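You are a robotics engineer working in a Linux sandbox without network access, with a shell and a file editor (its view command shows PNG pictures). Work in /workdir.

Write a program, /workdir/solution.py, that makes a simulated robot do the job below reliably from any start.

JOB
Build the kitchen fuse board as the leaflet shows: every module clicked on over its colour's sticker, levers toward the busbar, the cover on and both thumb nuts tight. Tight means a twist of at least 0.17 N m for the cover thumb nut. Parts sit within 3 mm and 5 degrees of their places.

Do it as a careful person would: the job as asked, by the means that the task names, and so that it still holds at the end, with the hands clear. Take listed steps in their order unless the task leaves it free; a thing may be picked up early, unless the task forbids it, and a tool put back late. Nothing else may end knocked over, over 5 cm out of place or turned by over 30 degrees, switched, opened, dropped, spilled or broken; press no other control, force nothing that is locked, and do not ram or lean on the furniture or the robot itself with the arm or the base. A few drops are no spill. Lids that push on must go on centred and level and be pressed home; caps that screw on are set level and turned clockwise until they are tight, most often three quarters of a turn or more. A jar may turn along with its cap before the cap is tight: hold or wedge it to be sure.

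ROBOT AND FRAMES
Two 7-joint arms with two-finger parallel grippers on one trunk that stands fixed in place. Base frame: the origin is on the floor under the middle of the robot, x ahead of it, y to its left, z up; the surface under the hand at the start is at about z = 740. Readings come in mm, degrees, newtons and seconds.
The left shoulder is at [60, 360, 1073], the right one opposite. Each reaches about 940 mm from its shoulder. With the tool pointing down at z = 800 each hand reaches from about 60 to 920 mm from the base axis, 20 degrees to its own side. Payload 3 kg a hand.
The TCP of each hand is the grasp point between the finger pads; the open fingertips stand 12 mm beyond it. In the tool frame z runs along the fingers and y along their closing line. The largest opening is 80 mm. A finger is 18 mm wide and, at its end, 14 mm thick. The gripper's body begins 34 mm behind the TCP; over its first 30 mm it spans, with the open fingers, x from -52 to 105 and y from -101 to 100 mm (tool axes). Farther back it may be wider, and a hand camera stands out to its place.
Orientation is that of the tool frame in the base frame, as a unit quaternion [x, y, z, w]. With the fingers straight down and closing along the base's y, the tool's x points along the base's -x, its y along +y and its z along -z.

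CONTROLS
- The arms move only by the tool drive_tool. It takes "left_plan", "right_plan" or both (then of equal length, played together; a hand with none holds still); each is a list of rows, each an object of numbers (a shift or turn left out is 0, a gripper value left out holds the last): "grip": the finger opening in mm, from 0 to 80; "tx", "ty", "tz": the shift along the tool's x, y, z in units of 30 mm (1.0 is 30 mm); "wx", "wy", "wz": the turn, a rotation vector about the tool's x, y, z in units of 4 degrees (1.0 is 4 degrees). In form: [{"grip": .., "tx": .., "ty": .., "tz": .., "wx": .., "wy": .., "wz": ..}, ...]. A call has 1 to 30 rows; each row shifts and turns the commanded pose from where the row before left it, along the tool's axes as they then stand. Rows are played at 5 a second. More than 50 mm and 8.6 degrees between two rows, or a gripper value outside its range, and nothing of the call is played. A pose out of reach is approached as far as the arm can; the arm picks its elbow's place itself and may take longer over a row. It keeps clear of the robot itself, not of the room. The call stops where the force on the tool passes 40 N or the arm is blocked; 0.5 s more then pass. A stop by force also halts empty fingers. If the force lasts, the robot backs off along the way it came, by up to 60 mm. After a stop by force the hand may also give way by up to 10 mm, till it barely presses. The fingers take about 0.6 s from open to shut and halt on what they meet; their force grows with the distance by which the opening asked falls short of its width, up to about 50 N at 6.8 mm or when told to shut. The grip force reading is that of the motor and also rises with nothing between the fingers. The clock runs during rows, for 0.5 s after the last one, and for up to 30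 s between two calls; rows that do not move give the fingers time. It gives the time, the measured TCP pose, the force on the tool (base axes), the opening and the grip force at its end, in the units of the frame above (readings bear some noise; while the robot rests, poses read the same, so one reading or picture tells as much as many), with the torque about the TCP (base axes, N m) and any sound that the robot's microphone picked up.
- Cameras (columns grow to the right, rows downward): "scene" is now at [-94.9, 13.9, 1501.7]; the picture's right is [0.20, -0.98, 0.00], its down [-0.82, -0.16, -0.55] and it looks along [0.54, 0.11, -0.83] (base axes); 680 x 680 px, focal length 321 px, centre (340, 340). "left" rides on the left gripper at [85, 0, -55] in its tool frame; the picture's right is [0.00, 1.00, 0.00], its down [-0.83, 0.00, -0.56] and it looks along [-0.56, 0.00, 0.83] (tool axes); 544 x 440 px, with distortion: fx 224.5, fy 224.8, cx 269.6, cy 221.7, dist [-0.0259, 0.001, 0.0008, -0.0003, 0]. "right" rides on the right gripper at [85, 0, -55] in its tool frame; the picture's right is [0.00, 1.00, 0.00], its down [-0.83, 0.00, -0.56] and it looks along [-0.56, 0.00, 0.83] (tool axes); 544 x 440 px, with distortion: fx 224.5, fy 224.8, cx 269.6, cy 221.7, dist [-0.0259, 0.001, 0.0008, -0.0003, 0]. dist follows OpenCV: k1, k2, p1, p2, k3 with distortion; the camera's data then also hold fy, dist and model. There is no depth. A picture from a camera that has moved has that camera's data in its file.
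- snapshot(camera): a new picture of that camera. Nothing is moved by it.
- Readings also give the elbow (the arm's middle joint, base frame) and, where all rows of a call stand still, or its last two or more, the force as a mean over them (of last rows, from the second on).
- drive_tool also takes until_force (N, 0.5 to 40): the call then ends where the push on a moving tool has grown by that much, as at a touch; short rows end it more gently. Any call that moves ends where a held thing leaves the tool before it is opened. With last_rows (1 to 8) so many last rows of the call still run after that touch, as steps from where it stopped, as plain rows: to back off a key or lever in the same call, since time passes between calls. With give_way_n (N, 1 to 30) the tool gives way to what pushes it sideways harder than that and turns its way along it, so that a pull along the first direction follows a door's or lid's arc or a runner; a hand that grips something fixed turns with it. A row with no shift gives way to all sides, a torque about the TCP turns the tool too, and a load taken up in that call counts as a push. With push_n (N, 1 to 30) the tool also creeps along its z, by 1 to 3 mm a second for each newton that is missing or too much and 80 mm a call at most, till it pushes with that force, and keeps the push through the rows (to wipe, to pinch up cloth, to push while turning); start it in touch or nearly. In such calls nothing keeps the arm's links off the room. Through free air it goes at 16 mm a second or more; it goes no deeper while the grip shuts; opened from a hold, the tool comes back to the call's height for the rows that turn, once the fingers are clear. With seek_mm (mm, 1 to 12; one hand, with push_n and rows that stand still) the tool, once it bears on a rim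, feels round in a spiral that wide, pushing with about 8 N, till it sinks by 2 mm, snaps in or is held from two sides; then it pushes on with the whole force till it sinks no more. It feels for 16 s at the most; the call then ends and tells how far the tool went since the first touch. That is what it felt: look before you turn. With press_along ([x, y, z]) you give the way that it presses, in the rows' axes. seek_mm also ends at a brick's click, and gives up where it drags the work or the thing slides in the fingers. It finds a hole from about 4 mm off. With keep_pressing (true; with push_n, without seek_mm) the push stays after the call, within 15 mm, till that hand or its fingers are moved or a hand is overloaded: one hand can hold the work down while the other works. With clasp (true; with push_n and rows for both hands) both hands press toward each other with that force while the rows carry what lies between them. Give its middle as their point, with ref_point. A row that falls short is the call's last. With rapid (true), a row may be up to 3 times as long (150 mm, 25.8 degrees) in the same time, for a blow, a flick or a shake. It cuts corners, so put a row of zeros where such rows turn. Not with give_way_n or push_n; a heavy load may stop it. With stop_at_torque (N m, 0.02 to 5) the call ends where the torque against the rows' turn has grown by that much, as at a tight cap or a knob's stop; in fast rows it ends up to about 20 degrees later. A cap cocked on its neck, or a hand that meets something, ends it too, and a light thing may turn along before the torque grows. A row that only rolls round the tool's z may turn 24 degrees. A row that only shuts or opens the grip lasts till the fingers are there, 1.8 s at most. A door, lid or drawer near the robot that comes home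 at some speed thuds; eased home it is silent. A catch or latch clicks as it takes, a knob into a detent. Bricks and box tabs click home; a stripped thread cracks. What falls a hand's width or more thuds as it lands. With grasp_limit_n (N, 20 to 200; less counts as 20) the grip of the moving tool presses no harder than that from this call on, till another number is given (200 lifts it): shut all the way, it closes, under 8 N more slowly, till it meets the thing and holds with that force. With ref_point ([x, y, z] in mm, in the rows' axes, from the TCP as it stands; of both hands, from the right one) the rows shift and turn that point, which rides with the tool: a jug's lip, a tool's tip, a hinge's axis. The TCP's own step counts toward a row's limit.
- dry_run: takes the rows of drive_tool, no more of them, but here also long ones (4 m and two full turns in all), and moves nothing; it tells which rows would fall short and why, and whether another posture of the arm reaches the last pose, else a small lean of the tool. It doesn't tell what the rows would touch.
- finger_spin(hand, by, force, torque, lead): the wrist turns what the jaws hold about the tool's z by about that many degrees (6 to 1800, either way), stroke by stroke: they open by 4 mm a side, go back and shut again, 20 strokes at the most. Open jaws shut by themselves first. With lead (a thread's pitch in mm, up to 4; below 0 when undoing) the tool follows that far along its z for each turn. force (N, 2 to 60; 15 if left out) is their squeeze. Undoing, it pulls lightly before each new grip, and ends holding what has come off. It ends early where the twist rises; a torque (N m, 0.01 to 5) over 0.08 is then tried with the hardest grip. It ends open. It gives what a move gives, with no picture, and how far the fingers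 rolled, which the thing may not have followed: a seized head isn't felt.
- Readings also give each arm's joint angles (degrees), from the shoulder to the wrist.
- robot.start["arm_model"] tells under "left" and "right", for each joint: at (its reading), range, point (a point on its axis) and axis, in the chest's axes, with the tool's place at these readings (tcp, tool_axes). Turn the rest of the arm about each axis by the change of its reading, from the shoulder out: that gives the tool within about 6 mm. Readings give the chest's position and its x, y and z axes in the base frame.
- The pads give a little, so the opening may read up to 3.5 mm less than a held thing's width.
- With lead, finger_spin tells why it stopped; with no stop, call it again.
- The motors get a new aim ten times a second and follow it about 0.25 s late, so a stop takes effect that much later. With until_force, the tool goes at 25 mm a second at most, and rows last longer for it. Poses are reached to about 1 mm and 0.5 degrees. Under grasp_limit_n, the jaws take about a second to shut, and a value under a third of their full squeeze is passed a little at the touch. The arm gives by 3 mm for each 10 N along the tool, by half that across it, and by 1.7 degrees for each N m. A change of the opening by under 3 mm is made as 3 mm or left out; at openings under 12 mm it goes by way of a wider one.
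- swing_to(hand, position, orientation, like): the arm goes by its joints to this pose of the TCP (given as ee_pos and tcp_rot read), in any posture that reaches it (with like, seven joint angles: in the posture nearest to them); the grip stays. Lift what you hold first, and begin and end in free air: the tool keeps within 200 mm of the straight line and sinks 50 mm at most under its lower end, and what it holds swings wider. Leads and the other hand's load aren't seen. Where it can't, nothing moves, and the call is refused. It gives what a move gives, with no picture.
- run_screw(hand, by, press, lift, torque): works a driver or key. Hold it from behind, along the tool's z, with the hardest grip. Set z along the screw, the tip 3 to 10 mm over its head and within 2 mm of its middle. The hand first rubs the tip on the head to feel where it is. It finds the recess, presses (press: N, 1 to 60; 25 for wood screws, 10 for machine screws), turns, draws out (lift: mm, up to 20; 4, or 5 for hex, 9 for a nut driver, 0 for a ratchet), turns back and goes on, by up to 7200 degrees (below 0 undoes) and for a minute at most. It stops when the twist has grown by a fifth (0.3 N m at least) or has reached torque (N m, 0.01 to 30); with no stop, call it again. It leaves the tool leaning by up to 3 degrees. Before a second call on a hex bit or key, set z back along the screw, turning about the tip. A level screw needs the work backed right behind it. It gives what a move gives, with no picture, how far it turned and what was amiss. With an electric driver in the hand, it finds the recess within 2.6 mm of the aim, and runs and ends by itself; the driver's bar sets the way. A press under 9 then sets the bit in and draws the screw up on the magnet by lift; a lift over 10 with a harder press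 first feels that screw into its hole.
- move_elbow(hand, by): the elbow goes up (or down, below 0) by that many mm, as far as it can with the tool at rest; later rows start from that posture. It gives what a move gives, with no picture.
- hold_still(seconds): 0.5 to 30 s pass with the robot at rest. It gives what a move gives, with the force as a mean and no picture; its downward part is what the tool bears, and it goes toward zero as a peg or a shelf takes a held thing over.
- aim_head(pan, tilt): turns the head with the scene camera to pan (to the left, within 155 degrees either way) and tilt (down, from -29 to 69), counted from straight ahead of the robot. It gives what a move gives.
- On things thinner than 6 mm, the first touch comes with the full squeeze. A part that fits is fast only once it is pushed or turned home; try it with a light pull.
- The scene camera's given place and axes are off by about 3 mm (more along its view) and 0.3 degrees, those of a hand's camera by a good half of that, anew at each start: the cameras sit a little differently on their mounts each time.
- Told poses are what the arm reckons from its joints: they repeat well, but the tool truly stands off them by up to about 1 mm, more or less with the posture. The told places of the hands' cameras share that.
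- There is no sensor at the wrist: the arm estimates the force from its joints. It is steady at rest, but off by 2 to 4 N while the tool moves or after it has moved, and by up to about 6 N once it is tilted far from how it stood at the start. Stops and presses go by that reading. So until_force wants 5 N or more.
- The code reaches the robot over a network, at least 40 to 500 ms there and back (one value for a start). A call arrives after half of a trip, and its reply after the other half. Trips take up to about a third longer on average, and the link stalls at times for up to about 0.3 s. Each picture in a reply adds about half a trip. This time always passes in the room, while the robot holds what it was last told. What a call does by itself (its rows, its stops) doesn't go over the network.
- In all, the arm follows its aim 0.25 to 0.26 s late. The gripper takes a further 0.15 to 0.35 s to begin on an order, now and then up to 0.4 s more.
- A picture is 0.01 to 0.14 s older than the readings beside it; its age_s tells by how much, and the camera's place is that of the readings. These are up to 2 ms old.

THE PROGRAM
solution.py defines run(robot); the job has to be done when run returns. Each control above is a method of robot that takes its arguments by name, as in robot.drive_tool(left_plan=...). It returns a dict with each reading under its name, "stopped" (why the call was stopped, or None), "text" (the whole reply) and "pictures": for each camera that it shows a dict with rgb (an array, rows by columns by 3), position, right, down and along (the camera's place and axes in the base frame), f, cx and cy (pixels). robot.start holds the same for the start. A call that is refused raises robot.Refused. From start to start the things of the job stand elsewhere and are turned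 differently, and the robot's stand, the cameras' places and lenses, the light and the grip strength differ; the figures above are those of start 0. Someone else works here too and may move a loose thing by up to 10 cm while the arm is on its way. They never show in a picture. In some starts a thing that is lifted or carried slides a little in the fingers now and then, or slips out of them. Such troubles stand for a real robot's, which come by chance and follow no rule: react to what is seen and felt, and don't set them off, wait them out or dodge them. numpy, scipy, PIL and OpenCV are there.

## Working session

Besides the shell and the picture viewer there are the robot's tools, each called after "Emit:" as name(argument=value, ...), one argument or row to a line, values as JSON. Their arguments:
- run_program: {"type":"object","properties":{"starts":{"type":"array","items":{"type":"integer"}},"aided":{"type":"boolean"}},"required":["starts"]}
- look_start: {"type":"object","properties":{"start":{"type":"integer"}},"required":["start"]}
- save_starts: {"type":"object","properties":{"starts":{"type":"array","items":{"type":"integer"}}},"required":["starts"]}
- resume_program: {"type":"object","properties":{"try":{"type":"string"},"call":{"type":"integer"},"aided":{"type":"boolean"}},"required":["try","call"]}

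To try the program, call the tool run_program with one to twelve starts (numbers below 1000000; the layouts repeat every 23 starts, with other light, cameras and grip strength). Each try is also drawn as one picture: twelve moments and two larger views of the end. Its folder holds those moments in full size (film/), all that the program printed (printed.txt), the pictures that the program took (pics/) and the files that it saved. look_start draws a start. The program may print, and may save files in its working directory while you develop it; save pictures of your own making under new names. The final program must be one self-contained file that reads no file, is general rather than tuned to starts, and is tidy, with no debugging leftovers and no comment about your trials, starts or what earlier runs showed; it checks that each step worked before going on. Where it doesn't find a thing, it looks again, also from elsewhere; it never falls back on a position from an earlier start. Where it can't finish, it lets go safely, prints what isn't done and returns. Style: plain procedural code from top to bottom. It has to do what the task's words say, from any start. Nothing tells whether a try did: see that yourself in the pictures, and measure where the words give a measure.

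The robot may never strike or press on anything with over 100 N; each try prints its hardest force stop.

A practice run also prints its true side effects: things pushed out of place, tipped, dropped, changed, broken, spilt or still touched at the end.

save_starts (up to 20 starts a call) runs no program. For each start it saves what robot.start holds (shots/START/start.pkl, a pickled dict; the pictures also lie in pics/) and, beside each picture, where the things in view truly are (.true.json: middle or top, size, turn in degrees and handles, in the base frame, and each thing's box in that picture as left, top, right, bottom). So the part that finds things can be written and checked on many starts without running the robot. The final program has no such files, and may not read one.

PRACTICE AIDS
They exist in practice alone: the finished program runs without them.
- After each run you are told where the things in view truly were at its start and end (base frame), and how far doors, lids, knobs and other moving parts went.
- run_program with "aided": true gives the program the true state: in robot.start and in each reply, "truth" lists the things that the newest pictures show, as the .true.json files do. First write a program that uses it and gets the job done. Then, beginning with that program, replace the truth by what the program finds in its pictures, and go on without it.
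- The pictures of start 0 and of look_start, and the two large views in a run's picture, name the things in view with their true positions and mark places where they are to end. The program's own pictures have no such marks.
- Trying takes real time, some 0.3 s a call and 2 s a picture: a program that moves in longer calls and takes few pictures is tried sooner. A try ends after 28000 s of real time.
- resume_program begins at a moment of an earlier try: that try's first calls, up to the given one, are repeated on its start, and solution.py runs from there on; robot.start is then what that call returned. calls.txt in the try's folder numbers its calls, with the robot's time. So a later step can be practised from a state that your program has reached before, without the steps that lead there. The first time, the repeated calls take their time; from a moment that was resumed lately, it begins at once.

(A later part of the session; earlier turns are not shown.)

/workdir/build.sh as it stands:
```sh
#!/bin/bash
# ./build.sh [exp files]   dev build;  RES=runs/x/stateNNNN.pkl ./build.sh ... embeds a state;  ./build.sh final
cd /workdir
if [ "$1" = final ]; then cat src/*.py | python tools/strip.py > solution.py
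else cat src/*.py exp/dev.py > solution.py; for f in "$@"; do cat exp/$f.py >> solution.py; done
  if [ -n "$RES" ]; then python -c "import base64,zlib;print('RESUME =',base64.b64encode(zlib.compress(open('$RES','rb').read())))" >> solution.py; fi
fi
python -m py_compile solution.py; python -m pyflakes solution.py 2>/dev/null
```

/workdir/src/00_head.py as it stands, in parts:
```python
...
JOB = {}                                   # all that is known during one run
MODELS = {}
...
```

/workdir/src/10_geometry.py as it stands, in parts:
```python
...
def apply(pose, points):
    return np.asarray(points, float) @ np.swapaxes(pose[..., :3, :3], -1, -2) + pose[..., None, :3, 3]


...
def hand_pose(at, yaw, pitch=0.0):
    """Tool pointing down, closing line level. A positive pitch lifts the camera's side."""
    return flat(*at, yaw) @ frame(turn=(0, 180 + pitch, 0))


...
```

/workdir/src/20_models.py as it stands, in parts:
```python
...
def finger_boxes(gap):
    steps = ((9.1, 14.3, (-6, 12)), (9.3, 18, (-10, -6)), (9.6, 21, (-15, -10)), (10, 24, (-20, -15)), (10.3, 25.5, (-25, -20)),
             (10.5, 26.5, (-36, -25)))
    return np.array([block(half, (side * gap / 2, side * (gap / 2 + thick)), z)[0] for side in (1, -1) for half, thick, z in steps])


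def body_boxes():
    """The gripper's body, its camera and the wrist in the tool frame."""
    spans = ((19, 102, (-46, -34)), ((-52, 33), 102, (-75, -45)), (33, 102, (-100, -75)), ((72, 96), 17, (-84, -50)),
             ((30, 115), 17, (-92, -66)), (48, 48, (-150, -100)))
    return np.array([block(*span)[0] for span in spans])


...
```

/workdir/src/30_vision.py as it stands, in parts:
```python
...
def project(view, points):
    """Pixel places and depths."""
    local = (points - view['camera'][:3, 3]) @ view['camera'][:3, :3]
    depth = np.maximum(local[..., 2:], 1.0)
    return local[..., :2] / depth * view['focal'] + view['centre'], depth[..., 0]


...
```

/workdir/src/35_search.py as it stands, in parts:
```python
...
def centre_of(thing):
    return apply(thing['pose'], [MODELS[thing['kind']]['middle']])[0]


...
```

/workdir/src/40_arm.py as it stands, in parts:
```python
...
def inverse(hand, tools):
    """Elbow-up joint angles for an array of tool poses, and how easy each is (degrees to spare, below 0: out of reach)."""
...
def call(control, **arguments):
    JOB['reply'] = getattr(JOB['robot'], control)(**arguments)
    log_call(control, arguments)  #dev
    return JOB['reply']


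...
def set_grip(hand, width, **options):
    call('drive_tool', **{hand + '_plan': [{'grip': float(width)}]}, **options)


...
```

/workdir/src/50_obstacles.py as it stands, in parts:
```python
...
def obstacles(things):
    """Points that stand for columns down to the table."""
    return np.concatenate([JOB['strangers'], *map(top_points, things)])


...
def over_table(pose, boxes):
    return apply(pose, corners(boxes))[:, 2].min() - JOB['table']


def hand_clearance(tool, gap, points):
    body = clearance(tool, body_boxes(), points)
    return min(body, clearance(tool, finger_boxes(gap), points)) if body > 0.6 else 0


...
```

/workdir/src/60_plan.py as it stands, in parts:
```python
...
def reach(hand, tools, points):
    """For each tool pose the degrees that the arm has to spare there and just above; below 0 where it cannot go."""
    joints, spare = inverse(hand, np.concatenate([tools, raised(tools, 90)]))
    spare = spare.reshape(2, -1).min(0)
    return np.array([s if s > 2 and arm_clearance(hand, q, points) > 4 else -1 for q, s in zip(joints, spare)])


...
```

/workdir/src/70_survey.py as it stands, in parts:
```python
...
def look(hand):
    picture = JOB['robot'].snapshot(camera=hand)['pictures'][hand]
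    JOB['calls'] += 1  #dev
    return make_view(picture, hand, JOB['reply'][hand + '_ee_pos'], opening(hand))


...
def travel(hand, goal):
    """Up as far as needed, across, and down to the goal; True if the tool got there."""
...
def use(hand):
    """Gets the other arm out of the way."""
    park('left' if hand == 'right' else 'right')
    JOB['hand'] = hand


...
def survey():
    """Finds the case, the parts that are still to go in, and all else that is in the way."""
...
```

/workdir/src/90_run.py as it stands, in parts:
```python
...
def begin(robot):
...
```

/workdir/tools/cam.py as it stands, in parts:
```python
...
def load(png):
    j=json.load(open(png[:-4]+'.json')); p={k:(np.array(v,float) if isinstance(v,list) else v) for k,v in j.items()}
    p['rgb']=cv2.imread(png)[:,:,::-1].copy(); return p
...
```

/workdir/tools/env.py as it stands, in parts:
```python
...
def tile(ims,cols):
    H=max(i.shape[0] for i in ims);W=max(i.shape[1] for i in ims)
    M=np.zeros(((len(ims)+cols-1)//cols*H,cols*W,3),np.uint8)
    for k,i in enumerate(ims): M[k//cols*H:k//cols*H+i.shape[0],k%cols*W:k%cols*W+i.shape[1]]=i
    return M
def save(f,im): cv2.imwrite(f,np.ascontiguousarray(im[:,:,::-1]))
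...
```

View /workdir/view/a.png

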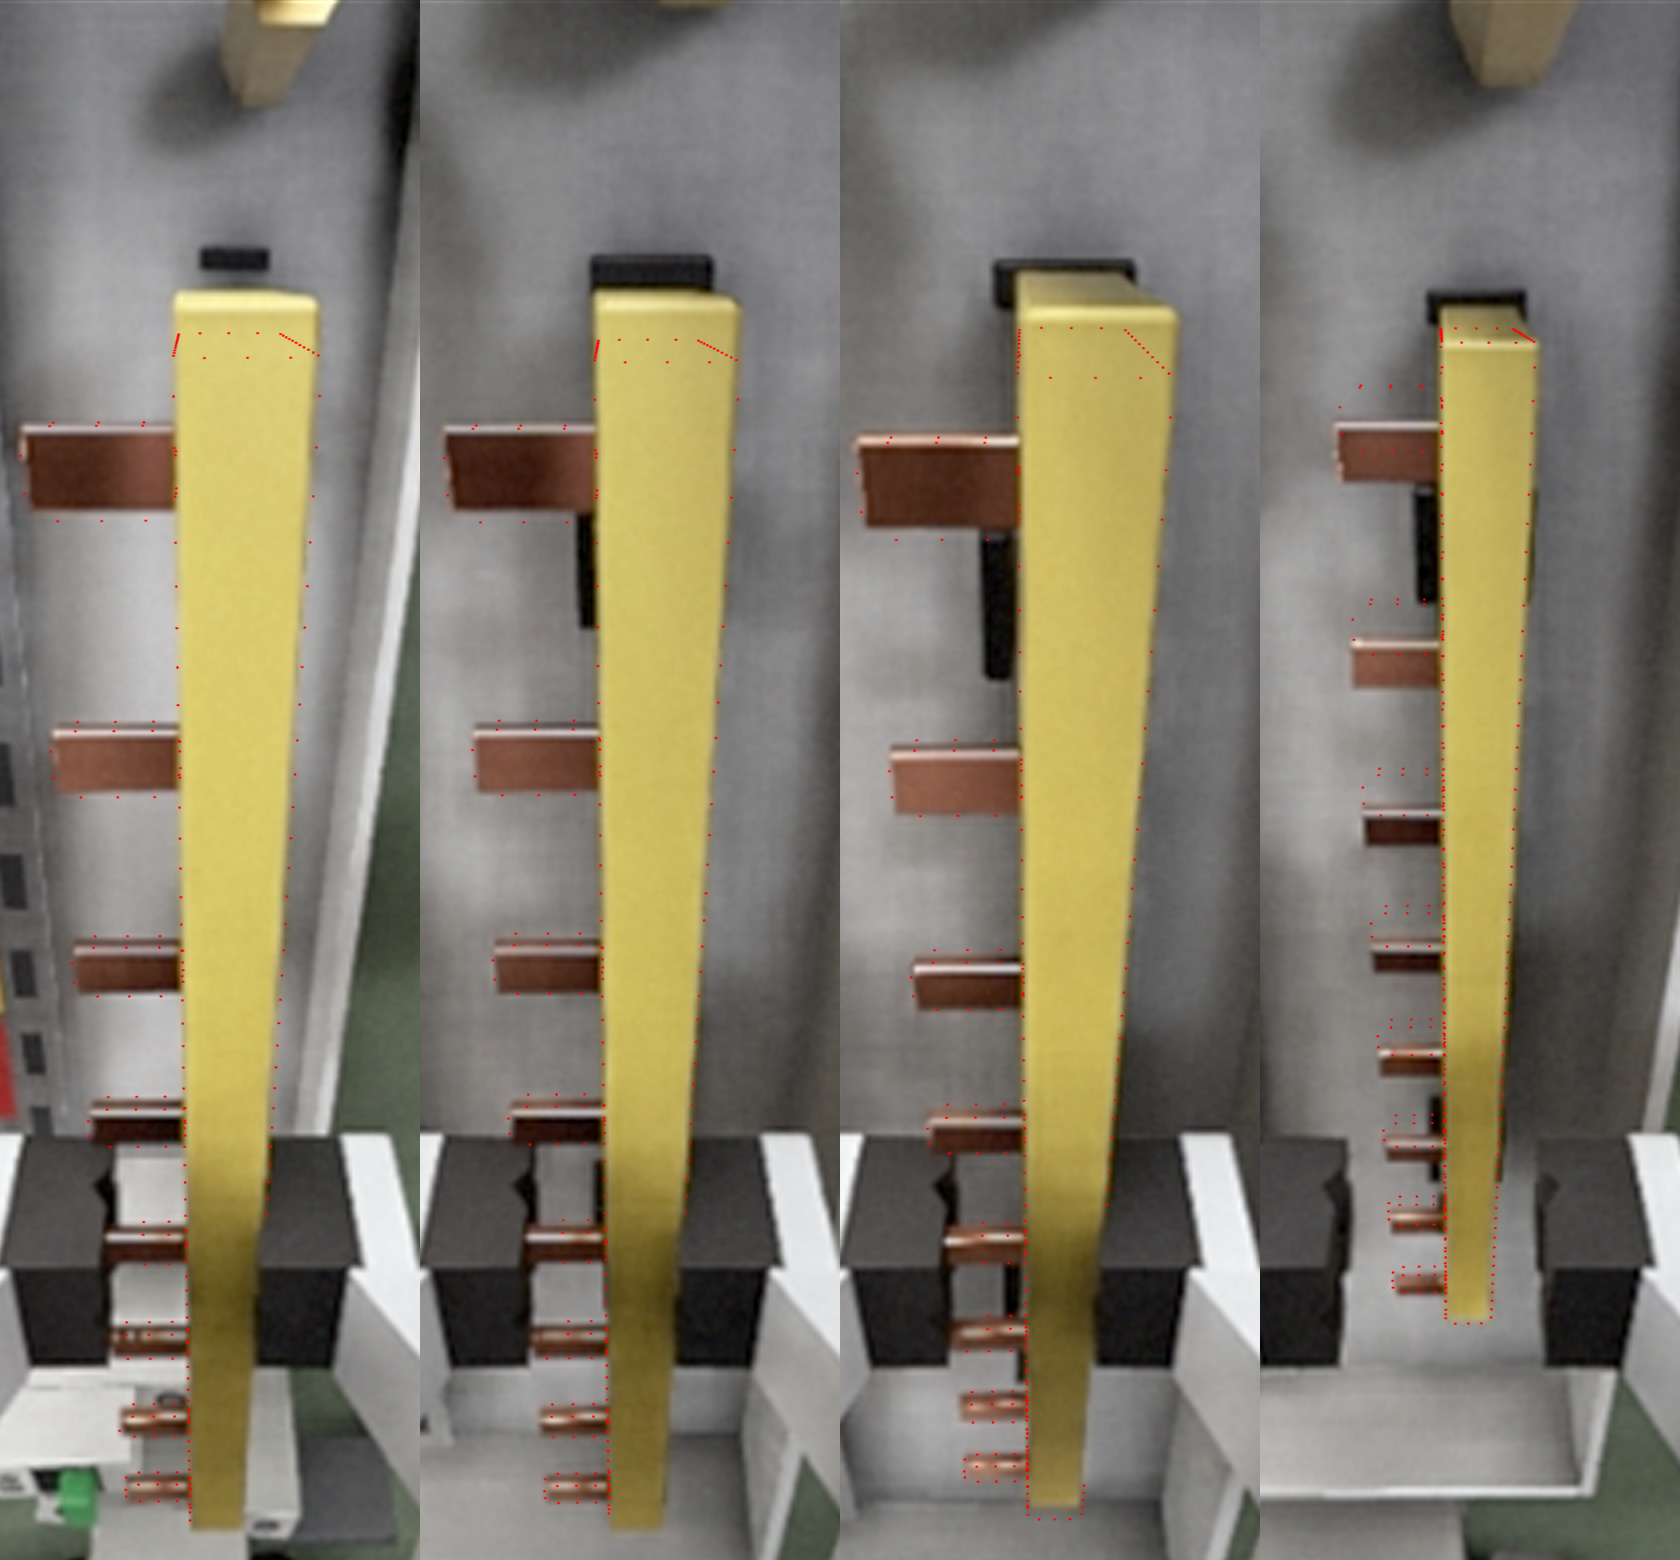

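```bash
cd /workdir && cat > exp/e10.py <<'E'
def close_ups(thing, spots, count, out):
    rng = np.random.default_rng(1); points = obstacles(JOB['things'])
    hand = 'left' if centre_of(thing)[1] > 20 else 'right'
    use(hand); set_grip(hand, 80); poses = []
    for k in range(count):
        target = apply(thing['pose'], [spots[k % len(spots)]])[0]
        for trial in range(12):
            yaw = 360 * k * .382 + rng.uniform(-10, 10) * (1 + 3 * trial); pitch = (0, 40, -15, 15, 50)[k % 5] if trial < 8 else 20
            tool = hand_pose((0, 0, 0), yaw, pitch); cam = tool @ JOB['mounts'][hand]
            ray = cam[:3, :3] @ np.array([rng.uniform(-.2, .2), rng.uniform(-.3, .05), 1]); ray /= np.linalg.norm(ray); ok = False
            for d in range(85, 175, 8):
                tool[:3, 3] = target - ray * d - cam[:3, 3]
                if over_table(tool, finger_boxes(80)) > 8 and over_table(tool, body_boxes()) > 12 and hand_clearance(tool, 80, points) >= 7:
                    ok = reach(hand, tool[None], points)[0] > 8; break
            if ok: poses.append(tool); break
    poses.sort(key=lambda t: inverse(hand, t[None])[0][0, 6])
    for tool in poses:
        if travel(hand, tool):
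            call('hold_still', seconds=.5); v = look(hand); v['image'] = cv2.imencode('.png', v['image'])[1]
            out.append({'thing': {k: thing[k] for k in ('kind', 'pose', 'number')}, 'view': v})
def run(robot):
    begin(robot); survey(); out = []; done = set()
    for thing in JOB['things']:
        kind = thing['kind']
        if kind in done or kind in ('pink module', 'green module', 'orange module', 'purple module', 'dark module', 'neutral bar'): continue
        done.add(kind); spots, count = [MODELS[kind]['middle']], 7
        if kind == 'case': spots, count = [(-45, 60, 8), (45, 60, 8), (-50, -50, 10), (70, -50, 10), (104, -56, 40), (-104, 56, 40), (0, 0, 10)], 28
        if kind == 'cover': spots, count = [(-100, 50, 28), (100, -50, 28), (-90, -20, 28), (90, 20, 28), (0, 0, 28)], 12
        if kind == 'busbar': spots, count = [(-40, 0, 15), (40, 0, 15), (0, 0, 15)], 10
        close_ups(thing, spots, count, out)
    pickle.dump({'shots': out, 'things': [{k: t[k] for k in ('kind', 'pose', 'number')} for t in JOB['things']]}, open('close.pkl', 'wb'))
    print(len(out))
E
./build.sh e10; python - <<'E'
import json
for s in range(23):
    T={}
    for c in ['scene','left','right']:
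        for t in json.load(open(f'/workdir/shots/{s}/pics/000_{c}.true.json'))['things']: T[(t['name'],tuple(t['centre']))]=t
    T=list(T.values()); g=lambda n:[(int(t['centre'][0]),int(t['centre'][1]),int(t['yaw'])) for t in T if t['name']==n]
    print(s,'case',g('fuse board case'),'cover',g('fuse board cover'),'x',min(t['centre'][0] for t in T),max(t['centre'][0] for t in T),'y',min(t['centre'][1] for t in T),max(t['centre'][1] for t in T))
E
```

```text
0 case [(552, 125, 177)] cover [(571, -58, -180)] x 245.0 874.0 y -58.0 372.0
1 case [(522, 87, 172)] cover [(557, -120, 177)] x 245.0 906.0 y -178.0 236.0
2 case [(564, -25, 180)] cover [(579, -226, -180)] x 271.0 884.0 y -288.0 137.0
3 case [(569, -14, -178)] cover [(570, -207, 180)] x 241.0 871.0 y -269.0 223.0
4 case [(565, 20, -179)] cover [(570, -157, 180)] x 234.0 899.0 y -188.0 263.0
5 case [(524, 126, 178)] cover [(555, -67, -178)] x 251.0 875.0 y -103.0 310.0
6 case [(575, 23, -178)] cover [(563, -166, 179)] x 224.0 890.0 y -216.0 255.0
7 case [(578, 76, -111)] cover [(567, -262, 176)] x 250.0 895.0 y -326.0 117.0
8 case [(576, 35, -177)] cover [(574, -166, 177)] x 251.0 879.0 y -216.0 260.0
9 case [(584, 33, 178)] cover [(582, -176, 179)] x 239.0 901.0 y -231.0 224.0
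10 case [(579, -48, 179)] cover [(575, -243, 178)] x 240.0 882.0 y -356.0 214.0
11 case [(591, 124, 98)] cover [(572, -143, -173)] x 241.0 911.0 y -182.0 199.0
12 case [(570, 35, 180)] cover [(569, -151, 180)] x 263.0 900.0 y -176.0 205.0
13 case [(570, 85, 180)] cover [(579, -103, 175)] x 244.0 905.0 y -134.0 272.0
14 case [(517, 160, 95)] cover [(576, -73, 177)] x 250.0 902.0 y -160.0 260.0
15 case [(536, 102, 85)] cover [(567, -150, -178)] x 255.0 885.0 y -165.0 137.0
16 case [(570, 25, 179)] cover [(570, -157, 180)] x 236.0 843.0 y -246.0 279.0
17 case [(563, 99, 94)] cover [(566, -155, 178)] x 229.0 895.0 y -190.0 174.0
18 case [(579, 32, -180)] cover [(567, -165, 180)] x 241.0 875.0 y -215.0 187.0
19 case [(575, -77, -179)] cover [(564, -259, 178)] x 265.0 897.0 y -301.0 39.0
20 case [(572, 22, -175)] cover [(577, -201, 174)] x 220.0 883.0 y -268.0 220.0
21 case [(620, -15, 180)] cover [(636, -211, -178)] x 301.0 895.0 y -293.0 169.0
22 case [(519, 34, -175)] cover [(585, -166, -179)] x 252.0 900.0 y -237.0 243.0
```

Emit:
run_program(
  starts=[46,30],
)

```text
start 46: the program ran to its end; ended at 674 s after 543 calls; force stops 0; side effects: none; picture: runs/013_start46/film.png
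truly, at the start (base frame, mm): fuse board case middle [552.0, 125.0, 776.0], turned 177.0 degrees; cable entry grommet middle [640.0, 247.0, 751.0], turned 120.0 degrees; cable entry grommet middle [599.0, 337.0, 751.0], turned 61.0 degrees; cable entry grommet middle [307.0, 60.0, 751.0], turned 79.0 degrees; yellow busbar middle [338.0, 179.0, 753.0], turned -96.0 degrees; fuse board cover middle [571.0, -58.0, 754.0], turned -180.0 degrees; red isolator middle [354.0, -53.0, 758.0], turned -171.0 degrees; yellow safety trip middle [245.0, -46.0, 758.0], turned -46.0 degrees; black hob breaker middle [794.0, -4.0, 777.0], turned 169.0 degrees; purple oven breaker middle [788.0, 150.0, 777.0], turned 166.0 degrees; blue worktop breaker middle [354.0, 51.0, 777.0], turned 169.0 degrees; orange washer breaker middle [731.0, 273.0, 777.0], turned 168.0 degrees; pink fridge breaker middle [851.0, -17.0, 777.0], turned 161.0 degrees; green lighting breaker middle [715.0, 126.0, 777.0], turned -180.0 degrees; blanking module middle [874.0, 373.0, 749.0], turned 116.0 degrees; rail end stop middle [849.0, 271.0, 759.0], turned -165.0 degrees
truly, at the end (base frame, mm): fuse board case middle [552.0, 125.0, 776.0], turned 177.0 degrees; cable entry grommet middle [640.0, 247.0, 751.0], turned 120.0 degrees; cable entry grommet middle [307.0, 60.0, 751.0], turned 79.0 degrees; yellow busbar middle [338.0, 179.0, 753.0], turned -96.0 degrees; fuse board cover middle [571.0, -58.0, 754.0], turned -180.0 degrees; red isolator middle [354.0, -53.0, 758.0], turned -171.0 degrees; yellow safety trip middle [245.0, -46.0, 758.0], turned -46.0 degrees; black hob breaker middle [794.0, -4.0, 777.0], turned 169.0 degrees; purple oven breaker middle [788.0, 150.0, 777.0], turned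 166.0 degrees; blue worktop breaker middle [354.0, 51.0, 777.0], turned 169.0 degrees; orange washer breaker middle [731.0, 273.0, 777.0], turned 168.0 degrees; pink fridge breaker middle [851.0, -17.0, 777.0], turned 161.0 degrees; green lighting breaker middle [715.0, 126.0, 777.0], turned -180.0 degrees; blanking module middle [874.0, 373.0, 749.0], turned 116.0 degrees; rail end stop middle [849.0, 271.0, 759.0], turned -165.0 degrees; rail end stop middle [837.0, 201.0, 759.0], turned 175.0 degrees
survey at call 26 missing []
100

start 30: the program ran to its end; ended at 572 s after 509 calls; force stops 0; side effects: none; picture: runs/013_start30/film.png
truly, at the start (base frame, mm): fuse board case middle [578.0, 76.0, 776.0], turned -111.0 degrees; cable entry grommet middle [557.0, -116.0, 751.0], turned -46.0 degrees; cable entry grommet middle [353.0, -326.0, 751.0], turned 155.0 degrees; cable entry grommet middle [420.0, 117.0, 751.0], turned -5.0 degrees; yellow busbar middle [313.0, 105.0, 753.0], turned -125.0 degrees; fuse board cover middle [567.0, -262.0, 754.0], turned 176.0 degrees; red isolator middle [351.0, -223.0, 777.0], turned 180.0 degrees; yellow safety trip middle [250.0, -156.0, 758.0], turned -94.0 degrees; black hob breaker middle [785.0, -195.0, 777.0], turned -162.0 degrees; purple oven breaker middle [895.0, -189.0, 777.0], turned 178.0 degrees; blue worktop breaker middle [404.0, -248.0, 777.0], turned 175.0 degrees; orange washer breaker middle [732.0, -16.0, 777.0], turned -171.0 degrees; pink fridge breaker middle [786.0, -78.0, 777.0], turned 165.0 degrees; green lighting breaker middle [729.0, -194.0, 777.0], turned 172.0 degrees; blanking module middle [837.0, 69.0, 749.0], turned 103.0 degrees; rail end stop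 middle [728.0, -98.0, 759.0], turned -179.0 degrees
truly, at the end (base frame, mm): fuse board case middle [578.0, 76.0, 776.0], turned -111.0 degrees; cable entry grommet middle [557.0, -116.0, 751.0], turned -46.0 degrees; cable entry grommet middle [353.0, -326.0, 751.0], turned 155.0 degrees; cable entry grommet middle [420.0, 117.0, 751.0], turned -5.0 degrees; yellow busbar middle [313.0, 105.0, 753.0], turned -125.0 degrees; fuse board cover middle [567.0, -262.0, 754.0], turned 176.0 degrees; red isolator middle [351.0, -223.0, 777.0], turned 180.0 degrees; yellow safety trip middle [250.0, -156.0, 758.0], turned -94.0 degrees; black hob breaker middle [785.0, -195.0, 777.0], turned -162.0 degrees; purple oven breaker middle [895.0, -189.0, 777.0], turned 178.0 degrees; blue worktop breaker middle [404.0, -248.0, 777.0], turned 175.0 degrees; orange washer breaker middle [732.0, -16.0, 777.0], turned -171.0 degrees; pink fridge breaker middle [786.0, -78.0, 777.0], turned 165.0 degrees; green lighting breaker middle [729.0, -194.0, 777.0], turned 172.0 degrees; blanking module middle [837.0, 69.0, 749.0], turned 103.0 degrees; rail end stop middle [728.0, -98.0, 759.0], turned -179.0 degrees
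survey at call 26 missing ['end stop']
91
```

```bash
cd /workdir && cat >> tools/env.py <<'E'
def closeups(folder,kind):
    D=pickle.load(open(folder+'/close.pkl','rb')); out=[]
    for s in D['shots']:
        if s['thing']['kind']==kind:
            s['view']['image']=cv2.imdecode(s['view']['image'],1); s['others']=[t for t in D['things'] if t['number']!=s['thing']['number']]; s['run']=folder; out.append(s)
    return out
E
cat > tools/close.py <<'E'
exec(open('/workdir/tools/env.py').read())
kind=sys.argv[1]; n=int(sys.argv[2]); size=int(sys.argv[3]); ims=[]
for f in ('runs/013_start46','runs/013_start30'):
    for s in closeups(f,kind)[:n]:
        v=s['view']; P=apply(s['thing']['pose'],MODELS[kind]['edges']); uv=project(v,P)[0]
        lo=np.maximum(uv.min(0)-8,0); hi=np.minimum(uv.max(0)+8,[544,400]); k=size/(hi-lo).max()
        g=float(sys.argv[4]) if len(sys.argv)>4 else .7
        ims.append(cv2.warpAffine((255*(v['image']/255)**g).astype(np.uint8),np.array([[k,0,-k*lo[0]],[0,k,-k*lo[1]]]),(size,size),flags=cv2.INTER_CUBIC))
save('view/a.png',tile(ims,1900//size))
E
python tools/close.py grommet 7 380 0.45; cp view/a.png view/b.png; python tools/close.py busbar 6 470
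```

```text
(no output)
```

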